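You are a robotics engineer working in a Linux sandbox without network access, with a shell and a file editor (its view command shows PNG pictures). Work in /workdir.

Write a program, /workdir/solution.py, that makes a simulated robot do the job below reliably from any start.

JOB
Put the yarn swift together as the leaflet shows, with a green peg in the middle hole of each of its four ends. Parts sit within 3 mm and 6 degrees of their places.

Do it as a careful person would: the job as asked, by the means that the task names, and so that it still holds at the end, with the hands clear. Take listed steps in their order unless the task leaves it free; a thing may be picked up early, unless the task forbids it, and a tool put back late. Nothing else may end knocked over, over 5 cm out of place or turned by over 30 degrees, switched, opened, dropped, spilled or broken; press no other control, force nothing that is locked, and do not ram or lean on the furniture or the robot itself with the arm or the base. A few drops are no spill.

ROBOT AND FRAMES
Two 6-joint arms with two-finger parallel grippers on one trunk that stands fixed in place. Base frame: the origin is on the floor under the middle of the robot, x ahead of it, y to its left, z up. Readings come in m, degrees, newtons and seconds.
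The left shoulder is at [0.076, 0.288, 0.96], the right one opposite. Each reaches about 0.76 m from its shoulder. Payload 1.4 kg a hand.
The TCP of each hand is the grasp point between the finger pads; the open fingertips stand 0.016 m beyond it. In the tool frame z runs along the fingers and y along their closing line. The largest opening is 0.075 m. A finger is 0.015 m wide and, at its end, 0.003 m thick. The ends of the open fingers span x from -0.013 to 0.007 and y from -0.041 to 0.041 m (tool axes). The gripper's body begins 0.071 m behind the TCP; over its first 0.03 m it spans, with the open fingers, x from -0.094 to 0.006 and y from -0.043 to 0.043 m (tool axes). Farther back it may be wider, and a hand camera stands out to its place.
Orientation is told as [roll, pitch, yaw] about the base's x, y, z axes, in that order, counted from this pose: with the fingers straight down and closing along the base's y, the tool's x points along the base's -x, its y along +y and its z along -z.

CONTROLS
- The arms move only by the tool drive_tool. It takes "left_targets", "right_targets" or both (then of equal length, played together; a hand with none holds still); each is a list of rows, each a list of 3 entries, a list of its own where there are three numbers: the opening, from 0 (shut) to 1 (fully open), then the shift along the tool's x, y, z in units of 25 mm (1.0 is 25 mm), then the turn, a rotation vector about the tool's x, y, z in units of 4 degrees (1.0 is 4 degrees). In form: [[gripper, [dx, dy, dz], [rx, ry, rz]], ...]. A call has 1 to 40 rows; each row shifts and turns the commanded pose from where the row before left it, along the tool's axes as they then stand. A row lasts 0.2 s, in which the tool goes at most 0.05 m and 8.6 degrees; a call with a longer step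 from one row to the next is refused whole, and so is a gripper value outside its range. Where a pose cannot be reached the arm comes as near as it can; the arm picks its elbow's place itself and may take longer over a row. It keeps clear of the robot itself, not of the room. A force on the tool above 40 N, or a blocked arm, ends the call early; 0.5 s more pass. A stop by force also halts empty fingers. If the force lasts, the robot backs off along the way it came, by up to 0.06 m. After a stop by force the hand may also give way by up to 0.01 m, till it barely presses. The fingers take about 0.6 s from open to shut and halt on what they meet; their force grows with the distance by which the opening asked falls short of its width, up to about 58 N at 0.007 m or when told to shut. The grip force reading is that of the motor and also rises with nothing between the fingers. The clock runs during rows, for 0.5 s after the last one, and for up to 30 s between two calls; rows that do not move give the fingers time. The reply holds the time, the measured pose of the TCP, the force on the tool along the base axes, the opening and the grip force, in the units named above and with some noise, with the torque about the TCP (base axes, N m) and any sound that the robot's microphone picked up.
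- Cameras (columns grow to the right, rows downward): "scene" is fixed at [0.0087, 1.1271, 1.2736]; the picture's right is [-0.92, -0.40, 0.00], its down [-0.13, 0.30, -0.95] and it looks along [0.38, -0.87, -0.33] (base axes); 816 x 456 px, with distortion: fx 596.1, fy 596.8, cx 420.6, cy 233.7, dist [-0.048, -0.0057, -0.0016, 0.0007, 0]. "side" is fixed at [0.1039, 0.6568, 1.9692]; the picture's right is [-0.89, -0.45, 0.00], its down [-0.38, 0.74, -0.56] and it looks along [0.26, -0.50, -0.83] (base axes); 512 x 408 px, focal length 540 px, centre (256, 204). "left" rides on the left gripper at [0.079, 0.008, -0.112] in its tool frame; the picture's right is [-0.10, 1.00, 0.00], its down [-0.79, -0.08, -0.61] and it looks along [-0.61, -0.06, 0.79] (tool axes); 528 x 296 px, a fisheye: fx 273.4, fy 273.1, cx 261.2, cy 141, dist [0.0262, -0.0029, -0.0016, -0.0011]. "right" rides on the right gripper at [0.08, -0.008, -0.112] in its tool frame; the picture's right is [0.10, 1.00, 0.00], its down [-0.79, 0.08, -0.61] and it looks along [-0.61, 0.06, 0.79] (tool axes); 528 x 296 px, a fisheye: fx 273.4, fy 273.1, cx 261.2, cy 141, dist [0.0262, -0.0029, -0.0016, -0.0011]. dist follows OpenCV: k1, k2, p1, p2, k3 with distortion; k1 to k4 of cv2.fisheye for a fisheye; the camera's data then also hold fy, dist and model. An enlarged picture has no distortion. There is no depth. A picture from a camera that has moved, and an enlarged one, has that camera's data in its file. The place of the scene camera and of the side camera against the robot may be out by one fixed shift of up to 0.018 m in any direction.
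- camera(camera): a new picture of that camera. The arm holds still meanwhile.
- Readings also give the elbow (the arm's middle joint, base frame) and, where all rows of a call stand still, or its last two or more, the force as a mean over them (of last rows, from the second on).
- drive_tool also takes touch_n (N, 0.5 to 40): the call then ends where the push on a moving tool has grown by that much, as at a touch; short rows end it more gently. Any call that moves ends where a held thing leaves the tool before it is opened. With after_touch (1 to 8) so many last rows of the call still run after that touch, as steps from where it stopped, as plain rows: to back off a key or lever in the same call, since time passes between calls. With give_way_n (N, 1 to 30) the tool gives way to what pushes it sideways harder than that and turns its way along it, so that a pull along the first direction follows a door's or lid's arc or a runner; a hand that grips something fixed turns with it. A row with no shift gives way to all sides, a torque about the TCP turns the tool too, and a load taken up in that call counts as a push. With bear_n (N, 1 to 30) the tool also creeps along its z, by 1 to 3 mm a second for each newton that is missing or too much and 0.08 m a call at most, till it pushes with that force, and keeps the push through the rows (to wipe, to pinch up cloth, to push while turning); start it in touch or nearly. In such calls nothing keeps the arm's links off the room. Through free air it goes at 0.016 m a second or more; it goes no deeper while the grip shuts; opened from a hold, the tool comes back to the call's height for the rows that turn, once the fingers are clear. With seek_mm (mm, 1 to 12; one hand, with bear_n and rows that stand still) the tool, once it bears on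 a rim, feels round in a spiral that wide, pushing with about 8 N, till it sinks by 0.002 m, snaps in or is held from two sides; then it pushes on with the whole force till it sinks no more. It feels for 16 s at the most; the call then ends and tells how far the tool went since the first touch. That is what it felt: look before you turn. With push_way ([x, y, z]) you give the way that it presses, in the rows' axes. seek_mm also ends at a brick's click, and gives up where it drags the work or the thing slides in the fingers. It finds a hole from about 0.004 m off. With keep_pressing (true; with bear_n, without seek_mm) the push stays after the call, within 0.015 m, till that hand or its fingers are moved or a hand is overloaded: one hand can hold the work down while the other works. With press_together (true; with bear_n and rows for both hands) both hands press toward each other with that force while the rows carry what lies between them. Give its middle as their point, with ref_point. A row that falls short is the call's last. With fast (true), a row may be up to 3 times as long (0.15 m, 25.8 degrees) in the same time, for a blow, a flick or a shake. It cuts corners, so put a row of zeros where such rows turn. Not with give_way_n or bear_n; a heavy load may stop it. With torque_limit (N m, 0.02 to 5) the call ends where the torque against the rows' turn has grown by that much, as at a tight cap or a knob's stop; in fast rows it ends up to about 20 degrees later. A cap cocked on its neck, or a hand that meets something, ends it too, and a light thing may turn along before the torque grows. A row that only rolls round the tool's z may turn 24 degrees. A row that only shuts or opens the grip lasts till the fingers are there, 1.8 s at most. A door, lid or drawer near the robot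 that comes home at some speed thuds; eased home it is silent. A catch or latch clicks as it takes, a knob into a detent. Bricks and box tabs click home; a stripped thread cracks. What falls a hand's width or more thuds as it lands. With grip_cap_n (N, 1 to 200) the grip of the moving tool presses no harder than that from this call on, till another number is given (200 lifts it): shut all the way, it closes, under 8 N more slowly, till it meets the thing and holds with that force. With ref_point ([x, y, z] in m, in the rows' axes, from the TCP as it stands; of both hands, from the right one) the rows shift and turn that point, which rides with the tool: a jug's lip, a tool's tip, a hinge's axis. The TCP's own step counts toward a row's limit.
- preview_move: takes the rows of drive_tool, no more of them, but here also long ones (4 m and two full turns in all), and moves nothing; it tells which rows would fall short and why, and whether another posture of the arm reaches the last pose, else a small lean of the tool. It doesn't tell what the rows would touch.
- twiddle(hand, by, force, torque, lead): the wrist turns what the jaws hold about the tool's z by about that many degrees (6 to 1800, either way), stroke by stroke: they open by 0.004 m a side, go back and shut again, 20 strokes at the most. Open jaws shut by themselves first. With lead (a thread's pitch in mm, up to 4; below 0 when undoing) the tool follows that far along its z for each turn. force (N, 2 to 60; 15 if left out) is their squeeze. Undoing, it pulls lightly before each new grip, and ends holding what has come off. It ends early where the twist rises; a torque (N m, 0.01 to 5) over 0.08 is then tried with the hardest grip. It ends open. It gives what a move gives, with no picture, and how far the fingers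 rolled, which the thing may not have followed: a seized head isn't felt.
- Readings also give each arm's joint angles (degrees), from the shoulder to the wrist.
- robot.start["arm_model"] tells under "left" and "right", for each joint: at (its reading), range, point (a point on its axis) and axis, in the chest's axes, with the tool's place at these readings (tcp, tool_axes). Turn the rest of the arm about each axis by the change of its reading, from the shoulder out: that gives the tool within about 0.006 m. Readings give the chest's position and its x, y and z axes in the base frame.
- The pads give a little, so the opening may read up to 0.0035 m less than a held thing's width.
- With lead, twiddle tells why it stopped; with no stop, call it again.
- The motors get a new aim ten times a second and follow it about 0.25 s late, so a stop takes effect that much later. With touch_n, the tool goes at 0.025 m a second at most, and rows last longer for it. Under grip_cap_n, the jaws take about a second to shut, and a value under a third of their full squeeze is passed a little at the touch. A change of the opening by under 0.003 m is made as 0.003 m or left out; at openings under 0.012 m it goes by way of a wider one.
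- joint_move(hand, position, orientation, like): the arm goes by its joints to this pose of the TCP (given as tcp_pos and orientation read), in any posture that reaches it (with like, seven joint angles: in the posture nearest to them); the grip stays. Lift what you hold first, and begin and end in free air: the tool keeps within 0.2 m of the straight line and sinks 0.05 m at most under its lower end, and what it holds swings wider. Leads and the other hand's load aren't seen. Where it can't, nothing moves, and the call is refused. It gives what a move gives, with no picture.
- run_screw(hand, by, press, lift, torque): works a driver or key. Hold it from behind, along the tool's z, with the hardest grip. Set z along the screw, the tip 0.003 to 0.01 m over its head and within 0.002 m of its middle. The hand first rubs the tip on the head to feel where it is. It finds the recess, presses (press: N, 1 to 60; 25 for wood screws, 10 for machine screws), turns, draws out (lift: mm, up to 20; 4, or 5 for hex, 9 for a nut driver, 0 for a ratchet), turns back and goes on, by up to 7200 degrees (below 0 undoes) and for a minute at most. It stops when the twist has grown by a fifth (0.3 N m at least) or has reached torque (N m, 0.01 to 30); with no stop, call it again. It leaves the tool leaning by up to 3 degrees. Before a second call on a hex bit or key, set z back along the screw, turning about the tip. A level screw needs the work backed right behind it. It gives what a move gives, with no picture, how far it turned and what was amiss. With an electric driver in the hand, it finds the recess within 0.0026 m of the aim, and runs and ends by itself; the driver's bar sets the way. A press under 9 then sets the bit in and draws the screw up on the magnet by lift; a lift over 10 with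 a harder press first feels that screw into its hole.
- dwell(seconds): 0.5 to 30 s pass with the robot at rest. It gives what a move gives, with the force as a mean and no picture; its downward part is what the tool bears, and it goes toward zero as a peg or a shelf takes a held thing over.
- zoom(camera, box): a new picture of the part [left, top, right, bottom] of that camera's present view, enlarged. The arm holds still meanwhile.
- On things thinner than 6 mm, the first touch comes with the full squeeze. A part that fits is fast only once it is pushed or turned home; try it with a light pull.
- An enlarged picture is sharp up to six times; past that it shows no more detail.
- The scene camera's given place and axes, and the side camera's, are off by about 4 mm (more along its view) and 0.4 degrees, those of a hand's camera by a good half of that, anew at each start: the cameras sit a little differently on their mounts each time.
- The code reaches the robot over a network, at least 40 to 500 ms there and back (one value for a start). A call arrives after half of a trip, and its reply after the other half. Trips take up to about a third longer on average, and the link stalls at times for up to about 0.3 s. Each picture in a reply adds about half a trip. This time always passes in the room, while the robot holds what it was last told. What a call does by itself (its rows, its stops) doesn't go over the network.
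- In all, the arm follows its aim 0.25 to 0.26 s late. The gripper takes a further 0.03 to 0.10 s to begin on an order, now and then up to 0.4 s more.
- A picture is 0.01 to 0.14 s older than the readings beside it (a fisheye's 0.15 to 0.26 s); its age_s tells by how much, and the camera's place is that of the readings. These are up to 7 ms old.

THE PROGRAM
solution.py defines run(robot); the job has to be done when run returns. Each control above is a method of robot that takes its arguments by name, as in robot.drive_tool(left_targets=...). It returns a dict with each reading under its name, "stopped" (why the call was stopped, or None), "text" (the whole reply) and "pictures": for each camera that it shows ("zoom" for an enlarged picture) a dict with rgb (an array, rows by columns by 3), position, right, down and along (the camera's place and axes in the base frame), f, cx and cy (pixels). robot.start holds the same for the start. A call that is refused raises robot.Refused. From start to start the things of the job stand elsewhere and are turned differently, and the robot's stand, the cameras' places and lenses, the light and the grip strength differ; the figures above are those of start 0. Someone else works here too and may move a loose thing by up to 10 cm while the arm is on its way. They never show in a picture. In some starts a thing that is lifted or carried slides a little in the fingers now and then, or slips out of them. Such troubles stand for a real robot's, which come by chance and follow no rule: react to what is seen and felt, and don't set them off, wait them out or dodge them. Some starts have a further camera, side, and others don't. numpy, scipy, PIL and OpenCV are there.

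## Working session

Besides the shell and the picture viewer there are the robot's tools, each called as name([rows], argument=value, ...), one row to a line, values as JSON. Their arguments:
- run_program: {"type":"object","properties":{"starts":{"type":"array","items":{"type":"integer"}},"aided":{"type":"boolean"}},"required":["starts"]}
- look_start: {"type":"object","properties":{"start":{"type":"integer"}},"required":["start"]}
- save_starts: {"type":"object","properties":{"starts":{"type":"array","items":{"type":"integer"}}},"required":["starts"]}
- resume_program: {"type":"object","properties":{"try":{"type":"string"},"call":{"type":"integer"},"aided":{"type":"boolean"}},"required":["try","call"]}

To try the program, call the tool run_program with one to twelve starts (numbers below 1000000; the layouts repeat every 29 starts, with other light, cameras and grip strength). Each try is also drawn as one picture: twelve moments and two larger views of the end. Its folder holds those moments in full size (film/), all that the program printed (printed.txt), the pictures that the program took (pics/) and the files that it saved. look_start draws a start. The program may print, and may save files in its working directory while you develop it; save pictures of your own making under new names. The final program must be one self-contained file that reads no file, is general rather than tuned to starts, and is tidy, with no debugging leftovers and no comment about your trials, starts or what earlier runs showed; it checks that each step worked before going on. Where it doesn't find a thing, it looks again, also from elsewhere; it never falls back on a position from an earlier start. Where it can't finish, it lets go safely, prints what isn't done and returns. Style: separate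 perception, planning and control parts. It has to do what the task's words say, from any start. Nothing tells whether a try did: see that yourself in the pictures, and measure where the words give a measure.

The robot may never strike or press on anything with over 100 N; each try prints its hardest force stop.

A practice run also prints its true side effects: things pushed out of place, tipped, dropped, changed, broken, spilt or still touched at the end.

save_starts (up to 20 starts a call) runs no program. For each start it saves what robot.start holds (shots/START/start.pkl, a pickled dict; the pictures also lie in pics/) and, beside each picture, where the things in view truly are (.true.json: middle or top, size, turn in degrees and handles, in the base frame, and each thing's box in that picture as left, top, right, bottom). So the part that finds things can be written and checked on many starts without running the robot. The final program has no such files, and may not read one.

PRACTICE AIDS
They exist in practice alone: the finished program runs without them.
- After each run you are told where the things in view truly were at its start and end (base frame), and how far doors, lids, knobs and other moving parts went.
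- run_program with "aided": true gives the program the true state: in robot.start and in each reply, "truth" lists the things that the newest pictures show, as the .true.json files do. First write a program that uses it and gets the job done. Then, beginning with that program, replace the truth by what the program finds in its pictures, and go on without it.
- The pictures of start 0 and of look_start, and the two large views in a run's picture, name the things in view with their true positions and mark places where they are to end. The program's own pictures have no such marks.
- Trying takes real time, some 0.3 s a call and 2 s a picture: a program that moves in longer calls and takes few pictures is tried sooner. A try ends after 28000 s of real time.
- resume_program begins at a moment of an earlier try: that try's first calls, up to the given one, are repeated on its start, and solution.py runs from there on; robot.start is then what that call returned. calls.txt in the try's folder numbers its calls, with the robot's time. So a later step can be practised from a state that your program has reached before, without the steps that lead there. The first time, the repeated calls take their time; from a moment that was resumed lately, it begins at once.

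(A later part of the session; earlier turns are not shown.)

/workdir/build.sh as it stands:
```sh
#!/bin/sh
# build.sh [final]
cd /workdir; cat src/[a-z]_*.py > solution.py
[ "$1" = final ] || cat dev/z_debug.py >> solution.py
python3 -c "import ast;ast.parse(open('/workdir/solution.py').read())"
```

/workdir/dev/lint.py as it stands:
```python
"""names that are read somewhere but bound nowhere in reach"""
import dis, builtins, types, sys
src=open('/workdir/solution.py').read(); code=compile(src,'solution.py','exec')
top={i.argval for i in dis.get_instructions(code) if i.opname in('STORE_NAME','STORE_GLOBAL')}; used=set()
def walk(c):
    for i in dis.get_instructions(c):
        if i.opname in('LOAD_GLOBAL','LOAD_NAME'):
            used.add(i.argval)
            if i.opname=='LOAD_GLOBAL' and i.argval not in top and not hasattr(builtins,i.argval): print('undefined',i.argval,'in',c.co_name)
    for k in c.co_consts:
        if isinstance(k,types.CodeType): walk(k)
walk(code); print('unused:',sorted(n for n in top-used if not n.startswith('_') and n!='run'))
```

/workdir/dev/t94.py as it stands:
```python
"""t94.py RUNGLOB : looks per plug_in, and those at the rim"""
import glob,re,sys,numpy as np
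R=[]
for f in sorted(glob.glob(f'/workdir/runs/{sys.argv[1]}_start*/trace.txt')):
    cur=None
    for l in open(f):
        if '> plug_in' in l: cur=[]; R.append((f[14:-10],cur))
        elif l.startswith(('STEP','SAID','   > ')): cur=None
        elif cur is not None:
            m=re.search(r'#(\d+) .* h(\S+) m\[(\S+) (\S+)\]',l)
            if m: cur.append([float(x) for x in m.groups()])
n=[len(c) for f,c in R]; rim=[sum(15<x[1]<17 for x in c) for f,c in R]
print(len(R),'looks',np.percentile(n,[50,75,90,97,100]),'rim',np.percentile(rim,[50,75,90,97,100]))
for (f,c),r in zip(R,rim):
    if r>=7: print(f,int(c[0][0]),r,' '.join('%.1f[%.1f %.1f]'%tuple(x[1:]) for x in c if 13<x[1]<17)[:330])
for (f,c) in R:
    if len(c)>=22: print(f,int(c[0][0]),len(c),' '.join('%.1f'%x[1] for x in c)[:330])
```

```bash
cd /workdir; sed -n 410,432p runs/065_start188/trace.txt | cut -c1-150; echo; sed -n 460,492p runs/065_start188/trace.txt | cut -c1-170;  python3 dev/t94.py '06[05]*'
```

```text
     nudge err[-0.9 0.9 -2.1] lag[0.6 1.9 -0.6] F[-1 -0 -0] w14.6
  #414 r p199 p499 ft82 lo87 up99 ba97 W[3 -0] h16.7 m[0.0 0.8] l0.1 t0.0 above17.3 dt[0.27 -0.31]
     nudge err[0.6 0.1 0.7] lag[1.6 1.4 1.0] F[-1 -0 1] w14.6
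  #416 r p198 p499 ft82 lo92 up97 ba96 W[3 -0] h16.4 m[0.2 0.5] l0.1 t0.0 above16.9 dt[0.24 -0.29]
     nudge err[-0.0 0.2 1.0] lag[1.0 1.8 -0.1] F[1 1 -0] w14.6
  #418 r p199 p499 ft91 lo88 up99 ba94 W[3 -0] h16.4 m[0.2 0.4] l0.2 t0.0 above16.9 dt[0.23 -0.22]
     nudge err[-0.0 -0.3 0.1] lag[1.1 1.9 -1.6] F[0 1 2] w14.6
  #420 r p198 p499 ft99 lo88 up99 ba92 W[3 -0] h16.2 m[0.2 0.4] l0.0 t0.0 above16.4 dt[0.22 -0.11]
     nudge err[0.5 -0.1 0.7] lag[1.4 2.3 -1.9] F[-1 -1 2] w14.6
  #422 r p199 p499 ft99 lo91 up99 ba96 W[3 -0] h16.3 m[0.2 0.4] l0.3 t0.0 above16.2 dt[0.23 -0.03]
     nudge err[0.2 0.4 0.8] lag[1.3 2.8 -2.6] F[-1 -1 2] w14.6
  #424 r p199 p499 ft99 lo92 up98 ba94 W[3 -0] h16.2 m[0.2 0.4] l0.4 t0.0 above16.1 dt[0.24 -0.01]
     nudge err[0.5 0.1 1.2] lag[1.4 2.6 -3.7] F[2 1 3] w14.6
  #426 r p199 p499 ft99 lo91 up98 ba98 W[3 0] h16.3 m[0.1 0.3] l0.3 t0.0 above16.1 dt[0.24 0.11]
     nudge err[-0.0 -0.3 -0.3] lag[0.9 2.9 -4.9] F[0 -0 1] w14.6
  #428 r p199 p499 ft99 lo91 up99 ba92 W[3 -0] h16.2 m[0.1 0.3] l0.4 t0.0 above16.0 dt[0.25 0.08]
     nudge err[0.8 -0.1 0.9] lag[0.9 3.5 -4.3] F[-1 -1 3] w14.6
  #430 r p199 p499 ft99 lo90 up97 ba94 W[3 -1] h16.2 m[0.1 0.4] l0.9 t0.0 above16.0 dt[0.22 0.09]
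     nudge err[-0.2 0.6 -0.1] lag[0.3 3.9 -5.2] F[0 -0 2] w14.6
  #433 r p199 p499 ft99 lo89 up99 ba98 W[3 -1] h20.0 m[-2.3 1.8] l1.1 t0.0 above19.9 dt[0.24 0.07]
    sound_out [-0.6 0.2] droop [0.1] [0.6 0.2 -0.6][0.0 0.0 -0.0]
  #434 r p199 p499 ft99 lo86 up99 ba96 W[3 -1] h20.0 m[-2.2 1.9] l1.1 t0.0 above19.9 dt[0.25 0.06]
     nudge err[-0.0 0.3 2.6] lag[-0.2 1.8 0.3] F[1 -1 -0] w14.6

     nudge err[-0.2 0.3 -1.7] lag[1.2 1.8 -0.2] F[0 -0 1] w14.6
  #464 r p194 p499 ft82 lo96 up99 ba94 W[3 -0] h16.7 m[0.9 0.8] l0.4 t0.0 above16.6 hand[-0.7 0.1 -0.6][0.1 2.6 0.0] dt[0.14 -0.01]
     nudge err[0.4 -0.0 1.6] lag[1.4 1.4 1.5] F[0 -0 2] w14.6
  #466 r p198 p499 ft91 lo91 up99 ba95 W[3 -0] h16.7 m[1.6 0.7] l0.1 t0.0 above16.5 hand[-0.7 0.1 -0.6][0.1 2.6 0.0] dt[0.25 0.06]
     nudge err[0.4 0.3 1.6] lag[1.1 1.5 -0.5] F[-1 -1 0] w14.6
  #468 r p196 p499 ft82 lo91 up99 ba96 W[3 -0] h16.7 m[1.6 0.6] l0.2 t0.0 above16.6 hand[-0.7 0.1 -0.6][0.1 2.6 0.0] dt[0.26 0.07]
     nudge err[1.5 -0.5 1.2] lag[0.7 1.2 -2.4] F[-1 -1 2] w14.6
  #470 r p198 p499 ft82 lo92 up99 ba97 W[4 -1] h16.6 m[1.7 0.6] l0.2 t0.0 above16.4 hand[-0.7 0.1 -0.6][0.2 2.7 0.0] dt[0.28 0.10]
     nudge err[0.8 0.5 1.1] lag[-0.4 1.7 -3.8] F[-1 -0 4] w14.6
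  #472 r p197 p499 ft82 lo91 up95 ba97 W[4 -2] h16.7 m[1.8 0.6] l0.3 t0.0 above16.4 hand[-0.7 0.1 -0.6][0.1 2.8 0.0] dt[0.25 0.13]
     nudge err[0.2 1.0 -0.2] lag[-1.0 1.5 -5.3] F[-1 0 2] w14.6
  #474 r p196 p499 ft82 lo93 up96 ba98 W[4 -1] h16.6 m[1.9 0.6] l0.1 t0.0 above16.3 hand[-0.8 0.1 -0.6][0.2 2.8 0.0] dt[0.08 0.13]
     nudge err[0.4 0.2 -0.5] lag[-1.0 0.7 -5.4] F[0 -1 4] w14.6
  #477 r p196 p499 ft99 lo88 up94 ba97 W[4 -1] h20.3 m[-1.7 1.7] l0.7 t0.0 above20.1 hand[-0.8 0.1 -0.6][0.1 2.8 0.0] dt[0.24 0.09]
    sound_out [0.6 0.3] droop [0.2] [-0.6 -0.2 0.6][-0.0 0.0 0.0]
  #478 r p196 p499 ft99 lo86 up97 ba96 W[4 -1] h20.3 m[-1.7 1.7] l0.7 t0.0 above20.1 hand[-0.8 0.1 -0.6][0.1 2.8 0.0] dt[0.26 0.08]
     nudge err[0.9 1.1 -1.7] lag[1.7 1.5 -0.4] F[-1 -0 0] w14.6
  #480 r p197 p499 ft82 lo90 up95 ba94 W[4 -1] h17.1 m[2.0 1.4] l0.3 t0.0 above17.0 hand[-0.8 0.1 -0.6][0.1 2.9 0.0] dt[0.27 0.04]
     nudge err[0.5 -1.7 1.4] lag[0.9 0.5 1.3] F[0 1 -1] w14.6
  #482 r p198 p499 ft82 lo94 up95 ba97 W[4 -1] h20.0 m[-0.5 -0.8] l0.0 t0.0 above19.9 hand[-0.8 0.1 -0.6][0.2 2.9 0.0] dt[0.11 0.07]
     nudge err[0.2 1.4 0.9] lag[0.6 2.3 -0.2] F[-1 -0 1] w14.6
  #484 r p197 p499 ft82 lo94 up97 ba97 W[3 0] h16.6 m[1.8 0.3] l0.1 t0.0 above16.5 hand[-0.8 0.1 -0.6][0.2 2.9 0.0] dt[0.12 0.04]
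     nudge err[1.4 0.3 0.8] lag[0.9 0.6 -1.4] F[0 -1 1] w14.6
  #486 r p198 p499 ft82 lo96 up99 ba97 W[3 -1] h16.6 m[1.8 0.3] l0.0 t0.0 above16.5 hand[-0.8 0.1 -0.6][0.2 2.9 0.0] dt[0.11 0.03]
     nudge err[0.8 1.2 0.7] lag[-0.3 0.4 -2.5] F[-0 0 3] w14.6
  #488 r p198 p499 ft91 lo97 up99 ba97 W[4 -1] h16.5 m[1.8 0.3] l0.1 t0.0 above16.2 hand[-0.8 0.1 -0.6][0.2 3.0 0.0] dt[0.15 0.10]
     nudge err[-0.8 -1.1 -1.9] lag[-1.2 -0.7 -3.5] F[1 1 -1] w14.6
  #490 r p196 p499 ft82 lo87 up99 ba97 W[4 -1] h16.5 m[-1.1 1.2] l0.3 t0.0 above16.4 hand[-0.8 0.1 -0.6][0.1 2.9 0.0] dt[0.20 0.10]
     nudge err[-0.3 0.1 -0.4] lag[-0.4 0.6 -1.8] F[-0 0 -1] w14.6
  #492 r p197 p499 ft82 lo91 up95 ba97 W[4 -1] h18.4 m[0.5 1.8] l0.3 t0.0 above18.2 hand[-0.8 0.1 -0.6][0.1 3.0 0.0] dt[0.25 0.08]
     nudge err[0.6 1.1 0.5] lag[0.2 0.8 -1.4] F[1 -0 -0] w14.6
  #494 r p199 p498 ft82 lo93 up95 ba94 W[3 -1] h19.2 m[1.4 -0.6] l0.3 t0.0 above19.1 hand[-0.8 0.1 -0.6][0.2 3.0 0.0] dt[0.12 0.04]
     nudge err[-0.1 -1.0 -1.4] lag[-0.1 -0.1 -2.1] F[1 -0 1] w14.6
96 looks [11.5  14.   16.5  23.45 57.  ] rim [ 2.   3.   4.   7.6 26. ]
060_start158 278 11 16.1[0.2 -0.3] 16.1[0.2 -0.3] 16.0[0.1 -0.2] 16.0[0.1 -0.2] 15.9[0.1 -0.2] 15.9[0.1 -0.2] 15.9[0.2 -0.2] 15.8[0.1 -0.2] 15.7[0.1 -0.2] 15.7[0.1 -0.2] 15.7[0.1 -0.1]
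060_start180 298 16 16.9[0.9 0.8] 16.9[0.8 0.7] 16.6[0.6 0.5] 16.6[0.5 0.6] 16.5[0.5 0.6] 16.4[0.5 0.5] 16.3[0.4 0.5] 16.3[0.4 0.5] 16.2[0.3 0.5] 16.8[1.7 0.5] 16.8[1.6 0.5] 16.9[1.7 0.5] 16.8[1.8 0.5] 16.8[1.9 0.5] 16.8[2.0 0.5] 16.8[1.1 -0.1] 14.5[-0.4 0.1]
065_start187 282 7 16.2[-0.8 -0.7] 16.0[-0.6 -0.2] 16.7[0.6 -1.0] 16.4[0.7 -0.7] 15.9[0.2 -0.3] 15.7[0.0 -0.1] 15.6[0.0 -0.1] 13.1[-0.5 0.1]
065_start188 394 26 16.9[0.6 0.6] 16.8[0.5 0.5] 16.7[0.0 0.8] 16.4[0.2 0.5] 16.4[0.2 0.4] 16.2[0.2 0.4] 16.3[0.2 0.4] 16.2[0.2 0.4] 16.3[0.1 0.3] 16.2[0.1 0.3] 16.2[0.1 0.4] 16.9[1.3 1.3] 16.5[1.0 0.8] 16.3[0.9 0.8] 16.1[0.7 0.6] 15.9[0.6 0.6] 16.7[0.9 0.8] 16.7[1.6 0.7] 16.7[1.6 0.6] 16.6[1.7 0.6] 16.7[1.8 0.6] 16.6[1.9 0.6] 16.6[1.8 0.3] 16.6[1.8
065_start191 248 7 16.1[-1.0 -0.2] 16.9[1.2 -1.0] 16.3[-0.1 -0.9] 16.2[0.0 -0.8] 16.1[-0.2 -0.7] 16.1[-0.4 -0.5] 15.9[-0.3 -0.4]
060_start178 267 26 40.7 22.2 17.9 19.8 19.5 19.5 16.7 14.3 10.9 8.2 5.9 5.4 5.3 5.1 5.0 4.8 4.5 4.3 4.1 3.9 3.6 3.5 3.3 3.1 2.8 2.0
060_start180 298 38 41.1 22.7 17.8 20.5 17.7 17.2 17.2 17.1 17.0 16.9 16.9 20.7 20.7 19.0 17.3 16.6 16.6 16.5 16.4 16.3 16.3 16.2 19.8 19.9 18.3 16.8 16.8 16.9 16.8 16.8 16.8 16.8 14.5 11.5 8.3 5.6 2.3 -0.2
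065_start188 394 57 38.0 19.9 17.6 17.5 17.2 17.0 16.9 16.8 20.9 20.9 16.7 16.4 16.4 16.2 16.3 16.2 16.3 16.2 16.2 20.0 20.0 21.0 19.7 17.1 19.1 16.9 17.4 19.0 17.5 16.5 16.3 16.1 15.9 19.9 19.8 16.7 16.7 16.7 16.6 16.7 16.6 20.3 20.3 17.1 20.0 16.6 16.6 16.5 16.5 18.4 19.2 14.2 9.7 8.0 4.3 2.0 0.1
065_start191 248 23 47.7 20.4 20.7 20.6 19.2 16.1 16.9 18.0 17.6 18.4 18.6 19.0 16.3 16.2 16.1 16.1 15.9 12.8 11.3 8.5 4.3 2.2 1.4
```

```bash
cd /workdir && ./build.sh && python3 dev/lint.py; wc -l src/*.py solution.py; ls bak | tail -3
```

```text
unused: []
   439 src/a_geometry.py
   814 src/b_perception.py
   343 src/c_planning.py
   153 src/d_control.py
   742 src/e_job.py
  2605 solution.py
  5096 total
src_7
src_8
src_9
```

```bash
cd /workdir && cat src/e_job.py | sed -n 1,420p
```

```text
SURVEY_POINTS = [(0.45, 0.3), (0.45, 0.03), (0.58, 0.32), (0.72, 0.4), (0.6, 0.05), (0.36, 0.28), (0.33, 0.03)]


class Unfinished(Exception):
    """The job cannot be taken any further."""


@dataclass
class Load:
    """What the working hand holds."""
    name: str
    plan: Transfer
    pose: np.ndarray    # in the tool frame
    origin: np.ndarray  # where it was taken from
    slopes: dict = field(default_factory=dict)  # of the swift's arms, as this hand saw them before it touched them


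class Workplace:
    """The two hands, what they know of the table, and their ways of moving and looking about."""

    def __init__(self, robot):
        self.hands = {side: Hand(robot, side) for side in SIDES}
        self.arms = [hand.arm for hand in self.hands.values()]
        self.scene = Scene()
        self.reckoning = Reckoning(self.arms, self.scene)
        self.hand = None    # the hand at work
        self.load = None

    def travel(self, goal):
        hand, load, points = self.hand, self.load, np.zeros((0, 3))
        if load:
            points = carry(load.pose, self.scene.things[load.name].shape.edges["point"][::3])
        obstacles = self.scene.obstacles(load and load.name)
        return hand.move(*plan_route(hand.arm, hand.pose, goal, hand.opening, points, obstacles))

    def park(self):
        if self.hand:
            self.travel(rest_pose(self.hand.side))
        self.hand = None

    def use(self, side):
        if self.hand is not self.hands[side]:
            self.park()
            self.hand = self.hands[side]
        return self.hand

    def look(self, view=WIDE_VIEW, unsure=(), missing=(), swift_lost=False, far=False):
        """Takes a picture, updates the scene and the arms' models; returns the names seen.

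        Unless it looks far, it leaves out distant things that were once seen from nearer.
        """
        scene, hand, load = self.scene, self.hand, self.load
        picture = hand.picture(self.reckoning, view)
        if load:
            shape = scene.things[load.name].shape
            doubt = spread((0.4, 1), 0.5, (0.7, 1.5), 0.7 if shape.boxes else 0.01)
            scene.things[load.name] = Item(shape, picture.tool @ load.pose, doubt, True, inverse(load.pose)[:3, 3])
        sighting = Sighting(picture, scene)
        if swift_lost:
            sighting.find_swift()
        new = [name for name in missing if sighting.discover(name)]
        scene.things.update(sighting.items)
        limit = FARTHEST_VIEW if far else NEAR_VIEW
        near = [name for name, item in scene.things.items() if name not in BOARDS and not item.held
                and picture.remoteness(item.place) < max(limit, 1.2 * item.remoteness)]
        if scene.built and np.hypot(*(hand.pose - scene.swift)[:2, 3]) < ARM_LENGTH / 2:
            near += scene.built
        wanted = new + near + ([load.name] if load else [])
        guesses = {name: scene.expected(name) for name in scene.things if name in wanted}
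        for name in unsure:
            guess = scene.expected(name)
            guesses[name] = replace(guess, spread=spread(3, 3, 3, 3 if guess.shape.boxes else 0.01))
        for name in [*new, *unsure]:
            if name not in scene.built:
                self.reckoning.forget(name)
        sighting.recognise(guesses, unsure)
        self.reckoning.learn(hand.arm, hand.read, sighting.picture.tool, sighting.items, guesses)
        motion = hand.pose @ inverse(sighting.picture.tool)
        scene.update({name: item.moved(motion) for name, item in sighting.items.items()}, unsure)
        if load and load.name in sighting.items:
            load.pose = inverse(hand.pose) @ scene.things[load.name].pose
        return set(sighting.items)

    def missing(self):
        return [name for name in SHAPES if name not in self.scene.things]

    def survey(self, least=0):
        """Looks the table over with both hands until every thing is found."""
        views = itertools.product((0, 35, -35), SURVEY_POINTS, ("right", "left"))
        for count, (swing, (x, y), side) in enumerate(views):
            if count >= least and not self.missing():
                return
            hand = self.use(side)
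            self.travel(overview(hand.arm, (x, y * SIDES[side]), swing))
            self.look(missing=self.missing(), far=True)
        raise Unfinished("could not find the " + ", ".join(self.missing()))

    def lose(self, name, place):
        self.scene.built.pop(name, None)
        self.scene.things.pop(name)
        self.scene.lost[name] = place

    def search(self, name):
        """Looks for a thing that is no longer where it was: nearby first, then all over."""
        place = self.scene.lost[name]
        hand = self.use(min(SIDES, key=lambda side: np.linalg.norm(place - ARM_ROOT[side])))
        for swing in (0, 40, -40):
            self.travel(overview(hand.arm, place, swing))
            if name in self.look(missing=[name], far=True):
                return
        self.survey()

    def views_of_swift(self, unsure=()):
        """Looks at the swift from side after side, however it was shifted or spun; yields the names seen."""
        scene = self.scene
        wanted = [name for name in (*FEET, *ARMS) if name in scene.built and name not in unsure]
        for swing in (0, 35, -35, 65, -65):
            self.travel(overview(self.hand.arm, scene.swift[:3, 3], swing))
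            for swift_lost in (False, True):
                before = scene.swift, scene.spin
                seen = self.look(unsure=unsure, swift_lost=swift_lost, far=True)
                if wanted[-1] in seen and len(seen & set(wanted)) >= min(2, len(wanted)):
                    yield seen
                    break
                scene.swift, scene.spin = before
                scene.arrange(scene.built)

    def search_swift(self):
        if not any(self.views_of_swift()):
            raise Unfinished("could not find the swift")


# ======================================================================================
# The job
# ======================================================================================

@dataclass(eq=False)
class Step:
    """A part and where it belongs."""
    name: str
    place: np.ndarray   # the part's final pose, in the frame of its host
    host: str           # the part that it goes into; None for the swift's axis or the table
    gate: float         # its height over that place where it meets the pin or the hole
    handles: tuple = ()     # the steps whose pegs the other hand can hold the arms by; first that of the same arm


@dataclass
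class Misfit:
    """How a part stands to its seat."""
    height: float
    miss: np.ndarray    # of its leading end from the seat's axis, along the room's x and y
    lean: float
    twist: float

    @classmethod
    def of(cls, item, seat):
        local = inverse(seat) @ item.pose
        end = carry(local, (0, 0, -TENON_LENGTH * (item.shape is PEG))) * (1, 1, 0)
        return cls(local[2, 3], (seat[:3, :3] @ end)[:2], lean_of(local),
                   abs(wrap(yaw_of(local), 180)) if item.shape.boxes else 0.0)


class Builder(Workplace):
    """Takes the parts one by one and fits them."""

    def __init__(self, robot):
        super().__init__(robot)
        self.helper = None  # while the other hand steadies the swift: that hand, its load and the load's step

    def seat(self, step):
        """The part's place on its host as that was last seen."""
        return (self.scene.things[step.host].pose if step.host else self.scene.swift) @ step.place

    @staticmethod
    def hosts(step):
        """The parts that show where the seat is."""
        return {step.host} if step.host else set(FEET)

    def level_seat(self, step, turned=0.0):
        """The part's place with the swift at rest, and its arms turned on by this much."""
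        swift = self.scene.swift
        rest = self.scene.place_of(step.host) if step.host else swift
        return swift @ turn("z", turned) @ inverse(swift) @ rest @ step.place

    def seats(self, step):
        """Where the hand has to bring the part: a peg also turns the arms back square."""
        return [self.level_seat(step, turned) for turned in (0.0, -self.scene.spin)[:1 + (step.name in PEGS)]]

    def steadied(self, step, takes):
        """A way to fit a peg while the other hand holds a seated one: transfer, that one's step and hold; or None."""
        scene, seat = self.scene, self.level_seat(step)
        for handle in step.handles:
            plans = handle.name in scene.built and plan_steadied(
                self.arms, takes, seat, scene.things[handle.name], scene.swift[:3, 3],
                scene.besides(step.name, handle.name))
            if plans:
                return plans[0], handle, plans[1]
        return None

    def tool_at(self, seat, height):
        """The tool pose that holds the load this high over the seat."""
        return raised(seat, height) @ turn("z", self.load.plan.seat_spin) @ inverse(self.load.pose)

    # ---- taking and letting go

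    def spot_again(self, name):
        """Makes sure that a thing is still where the hand is going."""
        if name not in self.look():
            self.hand.move(raised(self.hand.pose, 0.03))
            if name in self.scene.built:
                raise SwiftLost("the swift is not where it was")
            self.lose(name, self.scene.things[name].place)
            raise Mishap(f"the {name} is not where it was")

    def reach_for(self, name, plan, exactly):
        """Brings the open fingers round the part, looking before every step.

        A part on the swift has to be exactly between them: one finger ahead of the other shakes the loose pegs out.
        """
        hand, grip, things = self.use(plan.arm.side), plan.grip, self.scene.things
        self.scene.reorient(name, plan.spin)
        clear, lined_up = grip.depth + 0.012, False
        edge_on = things[name].shape is DISC and not grip.fine  # is how the camera would see it from the grip
        hand.set_opening(grip.opening)
        self.travel(raised(things[name].pose @ grip.tool, clear + 0.04))
        for count in range(24 if exactly else 16):
            if not lined_up:
                self.spot_again(name)
            elif not edge_on:
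                self.look()     # from this low the part may be hard to make out
            grasp = things[name].pose @ grip.tool
            off = (hand.pose - grasp)[:3, 3]
            aside, angle = np.hypot(*off[:2]), apart(hand.pose, grasp)[1]
            near = np.linalg.norm(off) < (0.0025 if exactly else 0.0018) + 0.0002 * count and angle < 2 + 0.1 * count
            centred = (abs(off @ grasp[:3, 1]) < 0.0003 + 0.00003 * count
                       and abs(hand.pose - grasp)[2, 1] < np.radians(0.7 + 0.03 * count))
            if near and (centred or not exactly):
                return
            if aside > 0.015 and off[2] < clear - 0.005:
                hand.nudge(raised(hand.pose, clear - off[2]))
            lined_up = off[2] < clear + 0.01 and aside < 0.0045 and angle < 4
            hand.nudge(raised(grasp, 0.0 if lined_up else clear))
        raise Mishap(f"the hand did not get to the {name}")

    def take(self, step, plan):
        """Grips a part, and lifts it unless it is on the pin or in its hole already."""
        name, scene, started = step.name, self.scene, self.is_started(step)
        self.reach_for(name, plan, exactly=started)
        hand, item = self.hand, scene.things[name]
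        if started and not item.shape.boxes:
            plan = replace(plan, seat_spin=yaw_of(inverse(self.seat(step)) @ item.pose))
        hand.set_opening(0.0)
        if abs(hand.opening - plan.grip.width) > 0.005:
            hand.set_opening(plan.grip.opening)
            raise Mishap(f"the fingers did not close on the {name}")
        load = self.load = Load(name, plan, inverse(hand.pose) @ item.pose, item.pose, scene.slopes())
        scene.built.pop(name, None)
        if item.shape is SEATED_PEG:
            scene.things[name] = replace(item, shape=PEG)
            if item.place[2] < TABLE + SOCKET_TOP + 0.005:
                scene.sockets.append(Item(SOCKET, item.pose))
        if not started:
            hand.move(raised(hand.pose, 0.04), pace=0.008)
        if name in self.watch_load():
            offset = carry(load.pose, plan.grip.tool[:3, 3])[1]
            hand.recentre(offset)
            load.pose = shift(y=-offset) @ load.pose

    def holds(self):
        return self.hand.opening > self.load.plan.grip.width - 0.008

    def watch_load(self, view=WIDE_VIEW):
        """Looks at the held part and what is around it; returns the names seen."""
        if not self.holds():
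            raise Mishap(f"the {self.load.name} has slipped out")
        return self.look(view)

    def let_go(self):
        hand, name, grip, things = self.hand, self.load.name, self.load.plan.grip, self.scene.things
        shape, pose = things[name].shape, hand.pose @ self.load.pose
        things[name] = Item(SEATED_PEG if shape is PEG and lean_of(pose) < 45 else shape, pose)
        self.load = None
        hand.set_opening(grip.opening)
        hand.move(raised(hand.pose, grip.depth + 0.04), pace=0.012)

    def leave_in_place(self, step):
        self.let_go()
        self.scene.built[step.name] = self.scene.built.get(step.host, np.eye(4)) @ step.place

    def put_back(self):
        self.load.plan = replace(self.load.plan, seat_spin=0.0)
        self.set_down(self.load.origin)

    def set_down(self, place):
        """Sets the held part on the table, lets go of it and sees where it has come to rest."""
        name = self.load.name
        self.travel(self.tool_at(place, 0.03))
        for _ in range(6):
            self.watch_load()
            height = self.scene.things[name].place[2] - place[2, 3]
            if height < 0.0015:
                break
            self.hand.nudge(self.tool_at(place, 0.004 if height > 0.015 else -0.002))
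        self.let_go()
        if name not in self.look(unsure=[name]):
            self.lose(name, place[:3, 3])

    def drag(self, name, plan):
        """Draws a flat part nearer with the shut fingertips."""
        hand, things = self.use(plan.arm.side), self.scene.things

        def touch(height):
            return shift(*things[name].place + height * UP) @ plan.tool

        hand.set_opening(0.0)
        self.travel(touch(0.06))
        for height in (0.02, 0.006, 0.005):
            self.look()
            hand.nudge(touch(height))
        hand.nudge(touch(-0.007))
        hand.nudge(shift(*plan.way) @ touch(-0.007), touching=True)
        hand.move(raised(hand.pose, 0.05), pace=0.012)
        hand.set_opening(FULL_OPENING)
        self.lose(name, things[name].place + plan.way)

    def fetch(self, step):
        """Takes a part for fitting or, if it lies badly for that, brings it to lie better."""
        name, scene, seats, started = step.name, self.scene, self.seats(step), self.is_started(step)
        scene.settle(name)
        takes = ways_to_take(self.arms, scene.things[name], scene.besides(name), fitting=False)
        plans = not started and self.steadied(step, takes)
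        plan = plans[0] if plans else plan_transfer(takes, seats, scene.besides(name))
        if not started and (not plan or plan.cost > CLASH):
            if scene.things[name].remoteness > NEAR_VIEW and name not in scene.lost:
                return self.lose(name, scene.things[name].place)    # so that it is looked at from nearer
            relay = plan_relay(self.arms, scene, name, takes, seats)
            drag = name == "disc" and (not relay or relay[1].cost > CLASH) and plan_drag(self.arms, scene, name)
            if drag:
                return self.drag(name, drag)
            if relay:
                self.take(step, relay[1])
                return self.set_down(relay[0])
        if not plan:
            raise Unfinished(f"the {name} is out of reach")
        self.take(step, plan)

    # ---- fitting

    def measure(self, step, close=True):
        """The held part's misfit, from one picture that shows both the part and its seat."""
        view = WIDE_VIEW
        if close and step.name in PEGS:
            around = carry(self.seat(step), corners((-0.04, -0.04, 0), (0.04, 0.04, 0)))
            top = carry(self.hand.pose @ self.load.pose, [(0, 0, PEG_LENGTH + 0.005)])
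            view = self.hand.view_of(np.r_[around, top])
        for view in (view, WIDE_VIEW):
            seen = self.watch_load(view)
            if step.name in seen and seen & self.hosts(step):
                return Misfit.of(self.scene.things[step.name], self.seat(step))
        if step.name in seen:
            raise SwiftLost("the swift is not where it was")
        raise Mishap(f"the {step.name} cannot be made out between the fingers")

    def carry_over(self, step):
        """Brings the held peg over its place, higher than the seated ones."""
        if not self.travel(self.tool_at(self.level_seat(step), step.gate + PEG_LENGTH + 0.015)):
            raise Mishap(f"the hand did not get over the {step.name}'s place")

    def steady(self, step, handle, plan):
        """Has the other hand hold a seated peg.

        An arm tips at a light touch, and as it springs back it shakes the loose pegs out.
        """
        worker, load = self.hand, self.load
        if worker.pose[1, 3] * SIDES[worker.side] < 0:    # it stands in the other arm's way
            self.carry_over(step)
        self.hand, self.load, self.scene.other_hand = self.hands[plan.arm.side], None, [Item(HAND, worker.pose)]
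        try:
            self.take(handle, plan)
        finally:
            self.helper = self.hand, self.load, handle
            self.hand, self.load, self.scene.other_hand = worker, load, [Item(HAND, self.hand.pose)]

    def ease_off(self, step):
        """Moves a held peg in its hole until it hangs just clear of its arm and the arms lie as they did at rest.

        Arms that drop back level, even by half a degree, can shake the loose pegs out.
        """
        scene, load, last = self.scene, self.load, np.inf
        for count in range(10):
            seen = [name for name in self.look() if scene.things[name].doubt[4, 4] < np.radians(0.4)**2]
            tilt = sum((slope - load.slopes[name] for name, slope in scene.slopes().items() if name in seen), 0 * UP)
            lift = Misfit.of(scene.things[step.name], self.seat(step)).height
            unmoved = np.linalg.norm(tilt - last) < np.radians(0.08)
            if unmoved and lift > 0.0006 and np.linalg.norm(tilt) < np.radians(0.45):
                load.slopes, tilt = scene.slopes(), 0 * UP      # arms that do not follow the hand are at rest
            last = tilt
            lift = np.clip(lift, 0.0, 0.01 if count < 6 else 0.0009)    # in the end, a peg that binds may stay high
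            if np.linalg.norm(tilt) < np.radians(0.16 + 0.02 * count) and lift < 0.0018 + 0.0001 * count:
                return
            levelled = swayed(scene.things["disc"].place, np.r_[0, 0, 0, np.cross(UP, tilt)]) @ self.hand.pose
            self.hand.nudge(raised(levelled, 0.0009 - lift), pace=0.002)

    def dismiss_helper(self):
        """Has the other hand level the arm that it holds, let go and wait aside."""
        if not self.helper:
            return
        worker, load = self.hand, self.load
        (self.hand, self.load, handle), self.helper = self.helper, None
        self.scene.other_hand = [Item(HAND, worker.pose)]
        try:
            if self.load:
                self.ease_off(handle)
                self.leave_in_place(handle)
            else:
                self.hand.move(raised(self.hand.pose, 0.07), pace=0.012)
            self.park()
        finally:
            self.hand, self.load, self.scene.other_hand = worker, load, []
```

```bash
cd /workdir && cat src/e_job.py | sed -n 420,742p
```

```text
    def prepare(self, step):
        """Plans anew for the held part, since the swift may have been moved; returns whether it is still held.

        It has the arm steadied where that can be done, and sets the part down if this grip will no longer do.
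        """
        name, load, scene, seats = step.name, self.load, self.scene, self.seats(step)
        takes = [replace(load.plan, cost=0.0)]
        plans = self.steadied(step, takes)
        if plans:
            load.plan = plans[0]
            self.steady(step, *plans[1:])
            return True
        plan = plan_transfer(takes, seats, scene.besides(name))
        awkward = not plan or plan.cost > CLASH
        relay = awkward and name not in PEGS and plan_relay(self.arms, scene, name, takes, seats)
        if relay:
            load.plan = relay[1]
            self.set_down(relay[0])
            return False
        if not plan:
            raise Unfinished(f"the {name}'s place is out of reach")
        load.plan = plan
        return True

    def approach(self, step):
        """Brings the held part near its seat, to where the camera has a free view of the pin or hole."""
        load, scene = self.load, self.scene
        shape = scene.things[step.name].shape
        if step.name in PEGS:
            if not self.helper and set(PEGS) & set(scene.built):
                self.search_swift()
            self.carry_over(step)
            self.hand.nudge(self.tool_at(self.level_seat(step), step.gate + 0.025), pace=0.02)
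            return self.measure(step, close=False)
        poses = [self.tool_at(self.seat(step), step.gate + 0.025) @ shift(y=aside)
                 for aside in ((0.04, -0.04) if step.gate else (0.0,))]
        self.travel(max(poses, key=lambda pose: min(self.hand.arm.margin(pose), 1000 * nearest_gap(
            carry(pose @ load.pose, shape.edges["point"]), scene.besides(step.name, *BOARDS, *scene.built)))))
        return self.measure(step)

    def hover(self, step, aim, misfit):
        """Brings the held part to rest just over its gate, with its leading end at the aim."""
        for count in range(20):
            height = misfit.height - step.gate
            off = np.linalg.norm(misfit.miss - aim)
            if 0.0015 < height < 0.007 and off < 0.0006 + 0.0001 * count and max(misfit.lean, misfit.twist) < 1.5:
                return
            goal = max(0.0045, 0.25 * height, min(0.012, 0.5 * off))
            self.hand.nudge(shift(*aim) @ self.tool_at(self.level_seat(step), step.gate + goal), pace=0.013)
            misfit = self.measure(step)
        raise Mishap(f"the hand did not come to rest over the {step.name}'s place")

    def dive(self, step, aim):
        """Lowers the hovering part and coaxes it down the bevel; returns how it stands then."""
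        push, goal, touching, stalled, last = aim, -0.004, False, 0, np.inf
        for _ in range(8):
            target = shift(*push) @ self.tool_at(self.seat(step), step.gate + goal)
            self.hand.nudge(target, pace=0.015, touching=touching)
            if stalled:
                self.hand.stir(0.001 + 0.0015 * stalled)
            misfit = self.measure(step)
            height, off = misfit.height - step.gate, misfit.miss - aim
            touching, on_flat = height < 0.0012, height > -0.0005
            stalled, last = (stalled + 1) * (touching and height > last - 0.0003), height
            if height < -0.0055 or on_flat and (stalled or np.linalg.norm(off) > 0.002) or stalled > 2:
                break
            push, goal = (push - off, height - 0.005) if touching else (aim, -0.004)
        return misfit

    def thread(self, step, misfit):
        """Gets the held part started on the pin."""
        aim = np.zeros(2)
        for _ in range(10):
            self.hover(step, aim, misfit)
            misfit = self.dive(step, aim)
            height, off = misfit.height - step.gate, np.linalg.norm(misfit.miss)
            if height < -0.0055:
                return
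            if -0.0005 < height < 0.0012:   # on the flat, so it is farther off than the bevel is wide
                aim = 0.7 * aim - 0.6 * unit(misfit.miss) * max(0.0, PIN_BEVEL + 0.0005 - off)
            self.hand.nudge(raised(self.hand.pose, 0.009 - min(height, 0.0)), touching=height < 0.0012)
            misfit = self.measure(step)
        raise Unfinished(f"the {step.name} would not go in")

    def sink(self, step):
        """Lowers the held part the rest of the way and presses it home."""
        height = Misfit.of(self.scene.things[step.name], self.seat(step)).height
        for _ in range(8):
            self.hand.nudge(self.tool_at(self.seat(step), max(height - 0.022, -0.003)), touching=True)
            if height < 0.019:
                self.hand.press(self.seat(step)[:3, 3], 3.5)
            height = self.measure(step).height
            if height < 0.002:
                return

    def dip(self, step):
        """How much lower the seat is than it would be with the arms level."""
        return (self.level_seat(step) - self.seat(step))[2, 3]

    def sound_out(self, step, touches):
        """Lifts a peg that seemed to bear on its arm at these gaps and dips, and learns from how the arm answers.

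        If it did bear, it met the arm at a gap of nothing, so it is nearer or farther than it looks.
        Returns the step with its seat shifted to make up for that, and the dip of the untouched arm.
        """
        (gap, dip), felt = np.median(touches, axis=0), self.hand.bears_down
        self.hand.move(raised(self.hand.pose, 0.007 + max(0.0, -gap)), pace=0.003)
        self.measure(step)
        seat, droop = self.seat(step), max(0.0, self.dip(step))
        if felt or dip - droop > 0.0005:
            sight = seat[:3, 3] - self.hand.eye
            step = replace(step, place=step.place @ inverse(seat) @ shift(*sight * min(gap, 0.005) / sight[2]) @ seat)
        return step, droop

    def plug_in(self, step):
        """Lowers a peg into its hole by small steps, and turns the arms square with it if they are free.

        A tenon that misses or binds tips the arm instead of sliding in. It is wiggled, and pressed once it is
        well in; the arm has to be level again before the fingers open.
        """
        stalls, presses, droop, touches = 0, 0, 0.0, []
        for count in range(80):
            if len(touches) >= 5:
                (step, droop), stalls, touches = self.sound_out(step, touches), 0, []
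            misfit = self.measure(step)
            gap, tipped, askew = misfit.height - step.gate, self.dip(step) - droop, self.scene.spin * (not self.helper)
            above, inside, home = misfit.height - tipped, gap < -0.005, misfit.height < 0.0022 + 0.0002 * presses
            if home and tipped < 0.0007 and (self.helper or tipped > -0.0012) and abs(askew) < 1.5:
                return
            stalls = (stalls + 1) * ((tipped > 0.0009 or self.hand.bears_down) and not home)
            if stalls and not inside and gap < 0.009:
                touches += [(gap, self.dip(step))] * (3 if self.hand.bears_down else 1)
            if inside and stalls > 1:
                self.hand.press(self.seat(step)[:3, 3], min(3.5 + 1.5 * presses, 8.0))
                stalls, presses = 0, presses + 1
                continue
            lined_up = np.linalg.norm(misfit.miss) < (0.0007 + 0.00002 * count if gap > 0.0005 else 0.0015)
            if gap > 0.0035 or gap > -0.0004 and not (lined_up and misfit.lean < 2):
                goal = step.gate + max(0.002, 0.25 * gap)
            elif stalls:
                goal = above if tipped < 0.002 else misfit.height - 0.0008
            elif gap > -0.002:
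                goal = min(above, step.gate) - 0.0011
            elif home:
                goal = max(0.001, misfit.height - 0.0003)
            else:
                goal = max(0.001, above - 0.003)
            seat = self.level_seat(step, -np.clip(askew, -5, 5) * inside)
            wiggle = (-1)**stalls * min(0.0005 * max(stalls - 1, 0), 0.002) * unit((seat[:3, 3] - self.hand.eye)[:2])
            aside = misfit.miss if inside else wiggle   # once it is in, what is left of the miss is an error of sight
            self.hand.nudge(self.tool_at(shift(*aside) @ seat, goal - droop), pace=0.013 if gap > 0.0035 else 0.003)
        raise Mishap(f"the {step.name} would not go in")

    def deliver(self, step):
        """Fits the held part, lets go of it and checks that it sits."""
        name, started = step.name, self.is_started(step)
        if not step.gate:
            return self.set_down(self.seat(step))
        if not started and not self.prepare(step):
            return
        misfit = None if started else self.approach(step)
        try:
            if name in PEGS:
                self.plug_in(step)
            else:
                if misfit:
                    self.thread(step, misfit)
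                self.sink(step)
        except Mishap:
            if not self.is_started(step):   # once it is in, pulling it out again could upset the swift
                raise
        self.leave_in_place(step)
        self.dismiss_helper()
        self.inspect([step], self.look(unsure=[name]))

    def is_started(self, step):
        """Whether the part is on the pin or in its hole."""
        misfit = Misfit.of(self.scene.things[step.name], self.seat(step))
        return step.name in self.scene.built or (-0.004 < misfit.height < step.gate - 0.004
                                                 and np.linalg.norm(misfit.miss) < 0.005)

    def sits(self, step):
        item, seat = self.scene.things[step.name], self.seat(step)
        misfit = Misfit.of(item, seat)
        if not step.gate:
            return abs(misfit.height) < 0.004 and np.linalg.norm(misfit.miss) < 0.01 and misfit.lean < 3
        off, sight = item.place - seat[:3, 3], unit(item.place - self.hand.eye)
        return np.linalg.norm(off - 0.5 * (off @ sight) * sight) < 0.0027 and misfit.lean < 4.5

    def inspect(self, steps, seen=frozenset()):
        """Looks at parts that should be in place, unless they were just seen there; strikes off those that are not."""
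        scene, astray = self.scene, {}

        def unproven(steps, seen):
            shown = [step for step in steps if step.name in seen and seen & self.hosts(step) - {step.name}
                     and scene.things[step.name].seen > 60]
            astray.update({step.name: scene.things[step.name] for step in shown})
            return [step for step in steps if step not in shown or not self.sits(step)]

        steps = unproven(steps, seen)
        if steps:
            self.hand.wait(3.0)
            for seen in itertools.islice(self.views_of_swift(unsure=[step.name for step in steps]), 3):
                steps = unproven(steps, seen)
                if not steps:
                    break
        for step in steps:
            self.lose(step.name, scene.things[step.name].place)
            if step.name in astray:
                scene.things[step.name] = astray[step.name]

    def recover(self):
        """After a mishap: gets the hands clear, and deals with a part that has left the fingers or shifted in them."""
        hand, load = self.hand, self.load
        if load and not self.holds():
            self.load = None
            self.lose(load.name, (hand.pose @ load.pose)[:3, 3])
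            hand.set_opening(load.plan.grip.opening)
        hand.move(raised(hand.pose, max(0.0, TABLE + 0.16 - hand.pose[2, 3])), pace=0.012)
        self.dismiss_helper()
        if self.load and load.name not in self.look() and load.name not in PEGS:
            self.put_back()

    def perform(self, step):
        """Goes on with a part from however things stand, until it is in its place."""
        name, scene, shaken, swift_lost = step.name, self.scene, False, False
        for attempt in range(14):
            if attempt == 4:
                step = replace(step, handles=())    # steadying the arm may be what fails
            try:
                if shaken:
                    self.recover()
                    shaken = False
                if swift_lost:
                    if self.load and scene.things[name].shape.boxes:    # a bar in the hand would hide the swift
                        self.put_back()
                    self.search_swift()
                    self.inspect([handle for handle in step.handles if handle.name in scene.built])
                    swift_lost = False
                    if list(scene.built) == ["base"]:
                        self.set_base()
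                if not self.load:
                    if name in self.missing():
                        self.search(name)
                    if name in scene.built or not step.gate and self.sits(step):
                        return
                    self.fetch(step)
                if self.load:
                    self.deliver(step)
            except Mishap as mishap:
                print(f"Trying again: {mishap}.")
                shaken, swift_lost = True, swift_lost or isinstance(mishap, SwiftLost)
        raise Unfinished(f"the {name} does not sit in its place")

    # ---- the leaflet's steps

    def peg_steps(self):
        """The pegs, nearest first, each with its hole."""
        scene = self.scene
        holes = [(shift(way * PEG_HOLE, 0, BAR_HEIGHT / 2), arm) for arm in ARMS for way in (-1, 1)]
        pegs = sorted(PEGS, key=lambda name: np.linalg.norm(scene.things[name].place - scene.swift[:3, 3]))
        order = plan_pegs(self.arms, scene, pegs, [scene.place_of(arm) @ place for place, arm in holes])
        steps = {k: Step(name, *holes[k], TENON_LENGTH) for name, k in zip(pegs, order)}
        for k, step in steps.items():
            step.handles = tuple(steps[k ^ other] for other in (1, 2, 3))
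        return list(steps.values())

    def set_base(self):
        """Brings the lone base to where there is room to build, and both arms can reach."""
        scene, site = self.scene, plan_site(self.arms, self.scene)
        if site is not None:
            scene.swift, scene.built = site, {}
            self.perform(Step("base", np.eye(4), None, 0.0))
        base = scene.things["base"]
        scene.swift = level(*base.place[:2], TABLE + BAR_HEIGHT / 2, yaw_of(base.pose))
        scene.built["base"] = np.eye(4)

    def build(self):
        scene = self.scene
        if not scene.built:
            for side in SIDES:
                self.use(side)
            self.survey(least=4)
            self.set_base()
        self.perform(Step("cross foot", turn("z", 90), None, PIN_TOP))
        self.perform(Step("disc", shift(z=DISC_SEAT), None, PIN_TOP - BAR_HEIGHT / 2))
        self.perform(Step("lower arm", shift(z=ARM_SEAT), None, PIN_TOP - ARM_SEAT + BAR_HEIGHT / 2))
        self.perform(Step("upper arm", turn("z", 90), "lower arm", PIN_TOP - ARM_SEAT))
        steps = self.peg_steps()
        for _ in range(6):
            for step in steps:
                self.perform(step)
            self.inspect([step for step in steps if step.name in scene.built])
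            if abs(scene.spin) > 3:
                scene.built.pop(steps[-1].name, None)
            if all(name in scene.built for name in PEGS):
                return
        raise Unfinished("the pegs do not stay in their places")

    def undone(self):
        return [name for name in SHAPES if name not in (*BOARDS, *self.scene.built)]

    def withdraw(self):
        """Puts back whatever the hand still holds, and parks it."""
        if self.load:
            with contextlib.suppress(Mishap):
                self.put_back()
        self.dismiss_helper()
        self.park()


def run(robot):
    builder = Builder(robot)
    try:
        builder.build()
        print("The yarn swift is together.")
    except (Unfinished, Mishap, robot.Refused) as reason:
        print(f"Not finished: {reason}. Not in place: {', '.join(builder.undone()) or 'no part that it knows of'}.")
    try:
        builder.withdraw()
    except (Mishap, robot.Refused) as reason:
        print(f"The hands are not parked: {reason}.")
```

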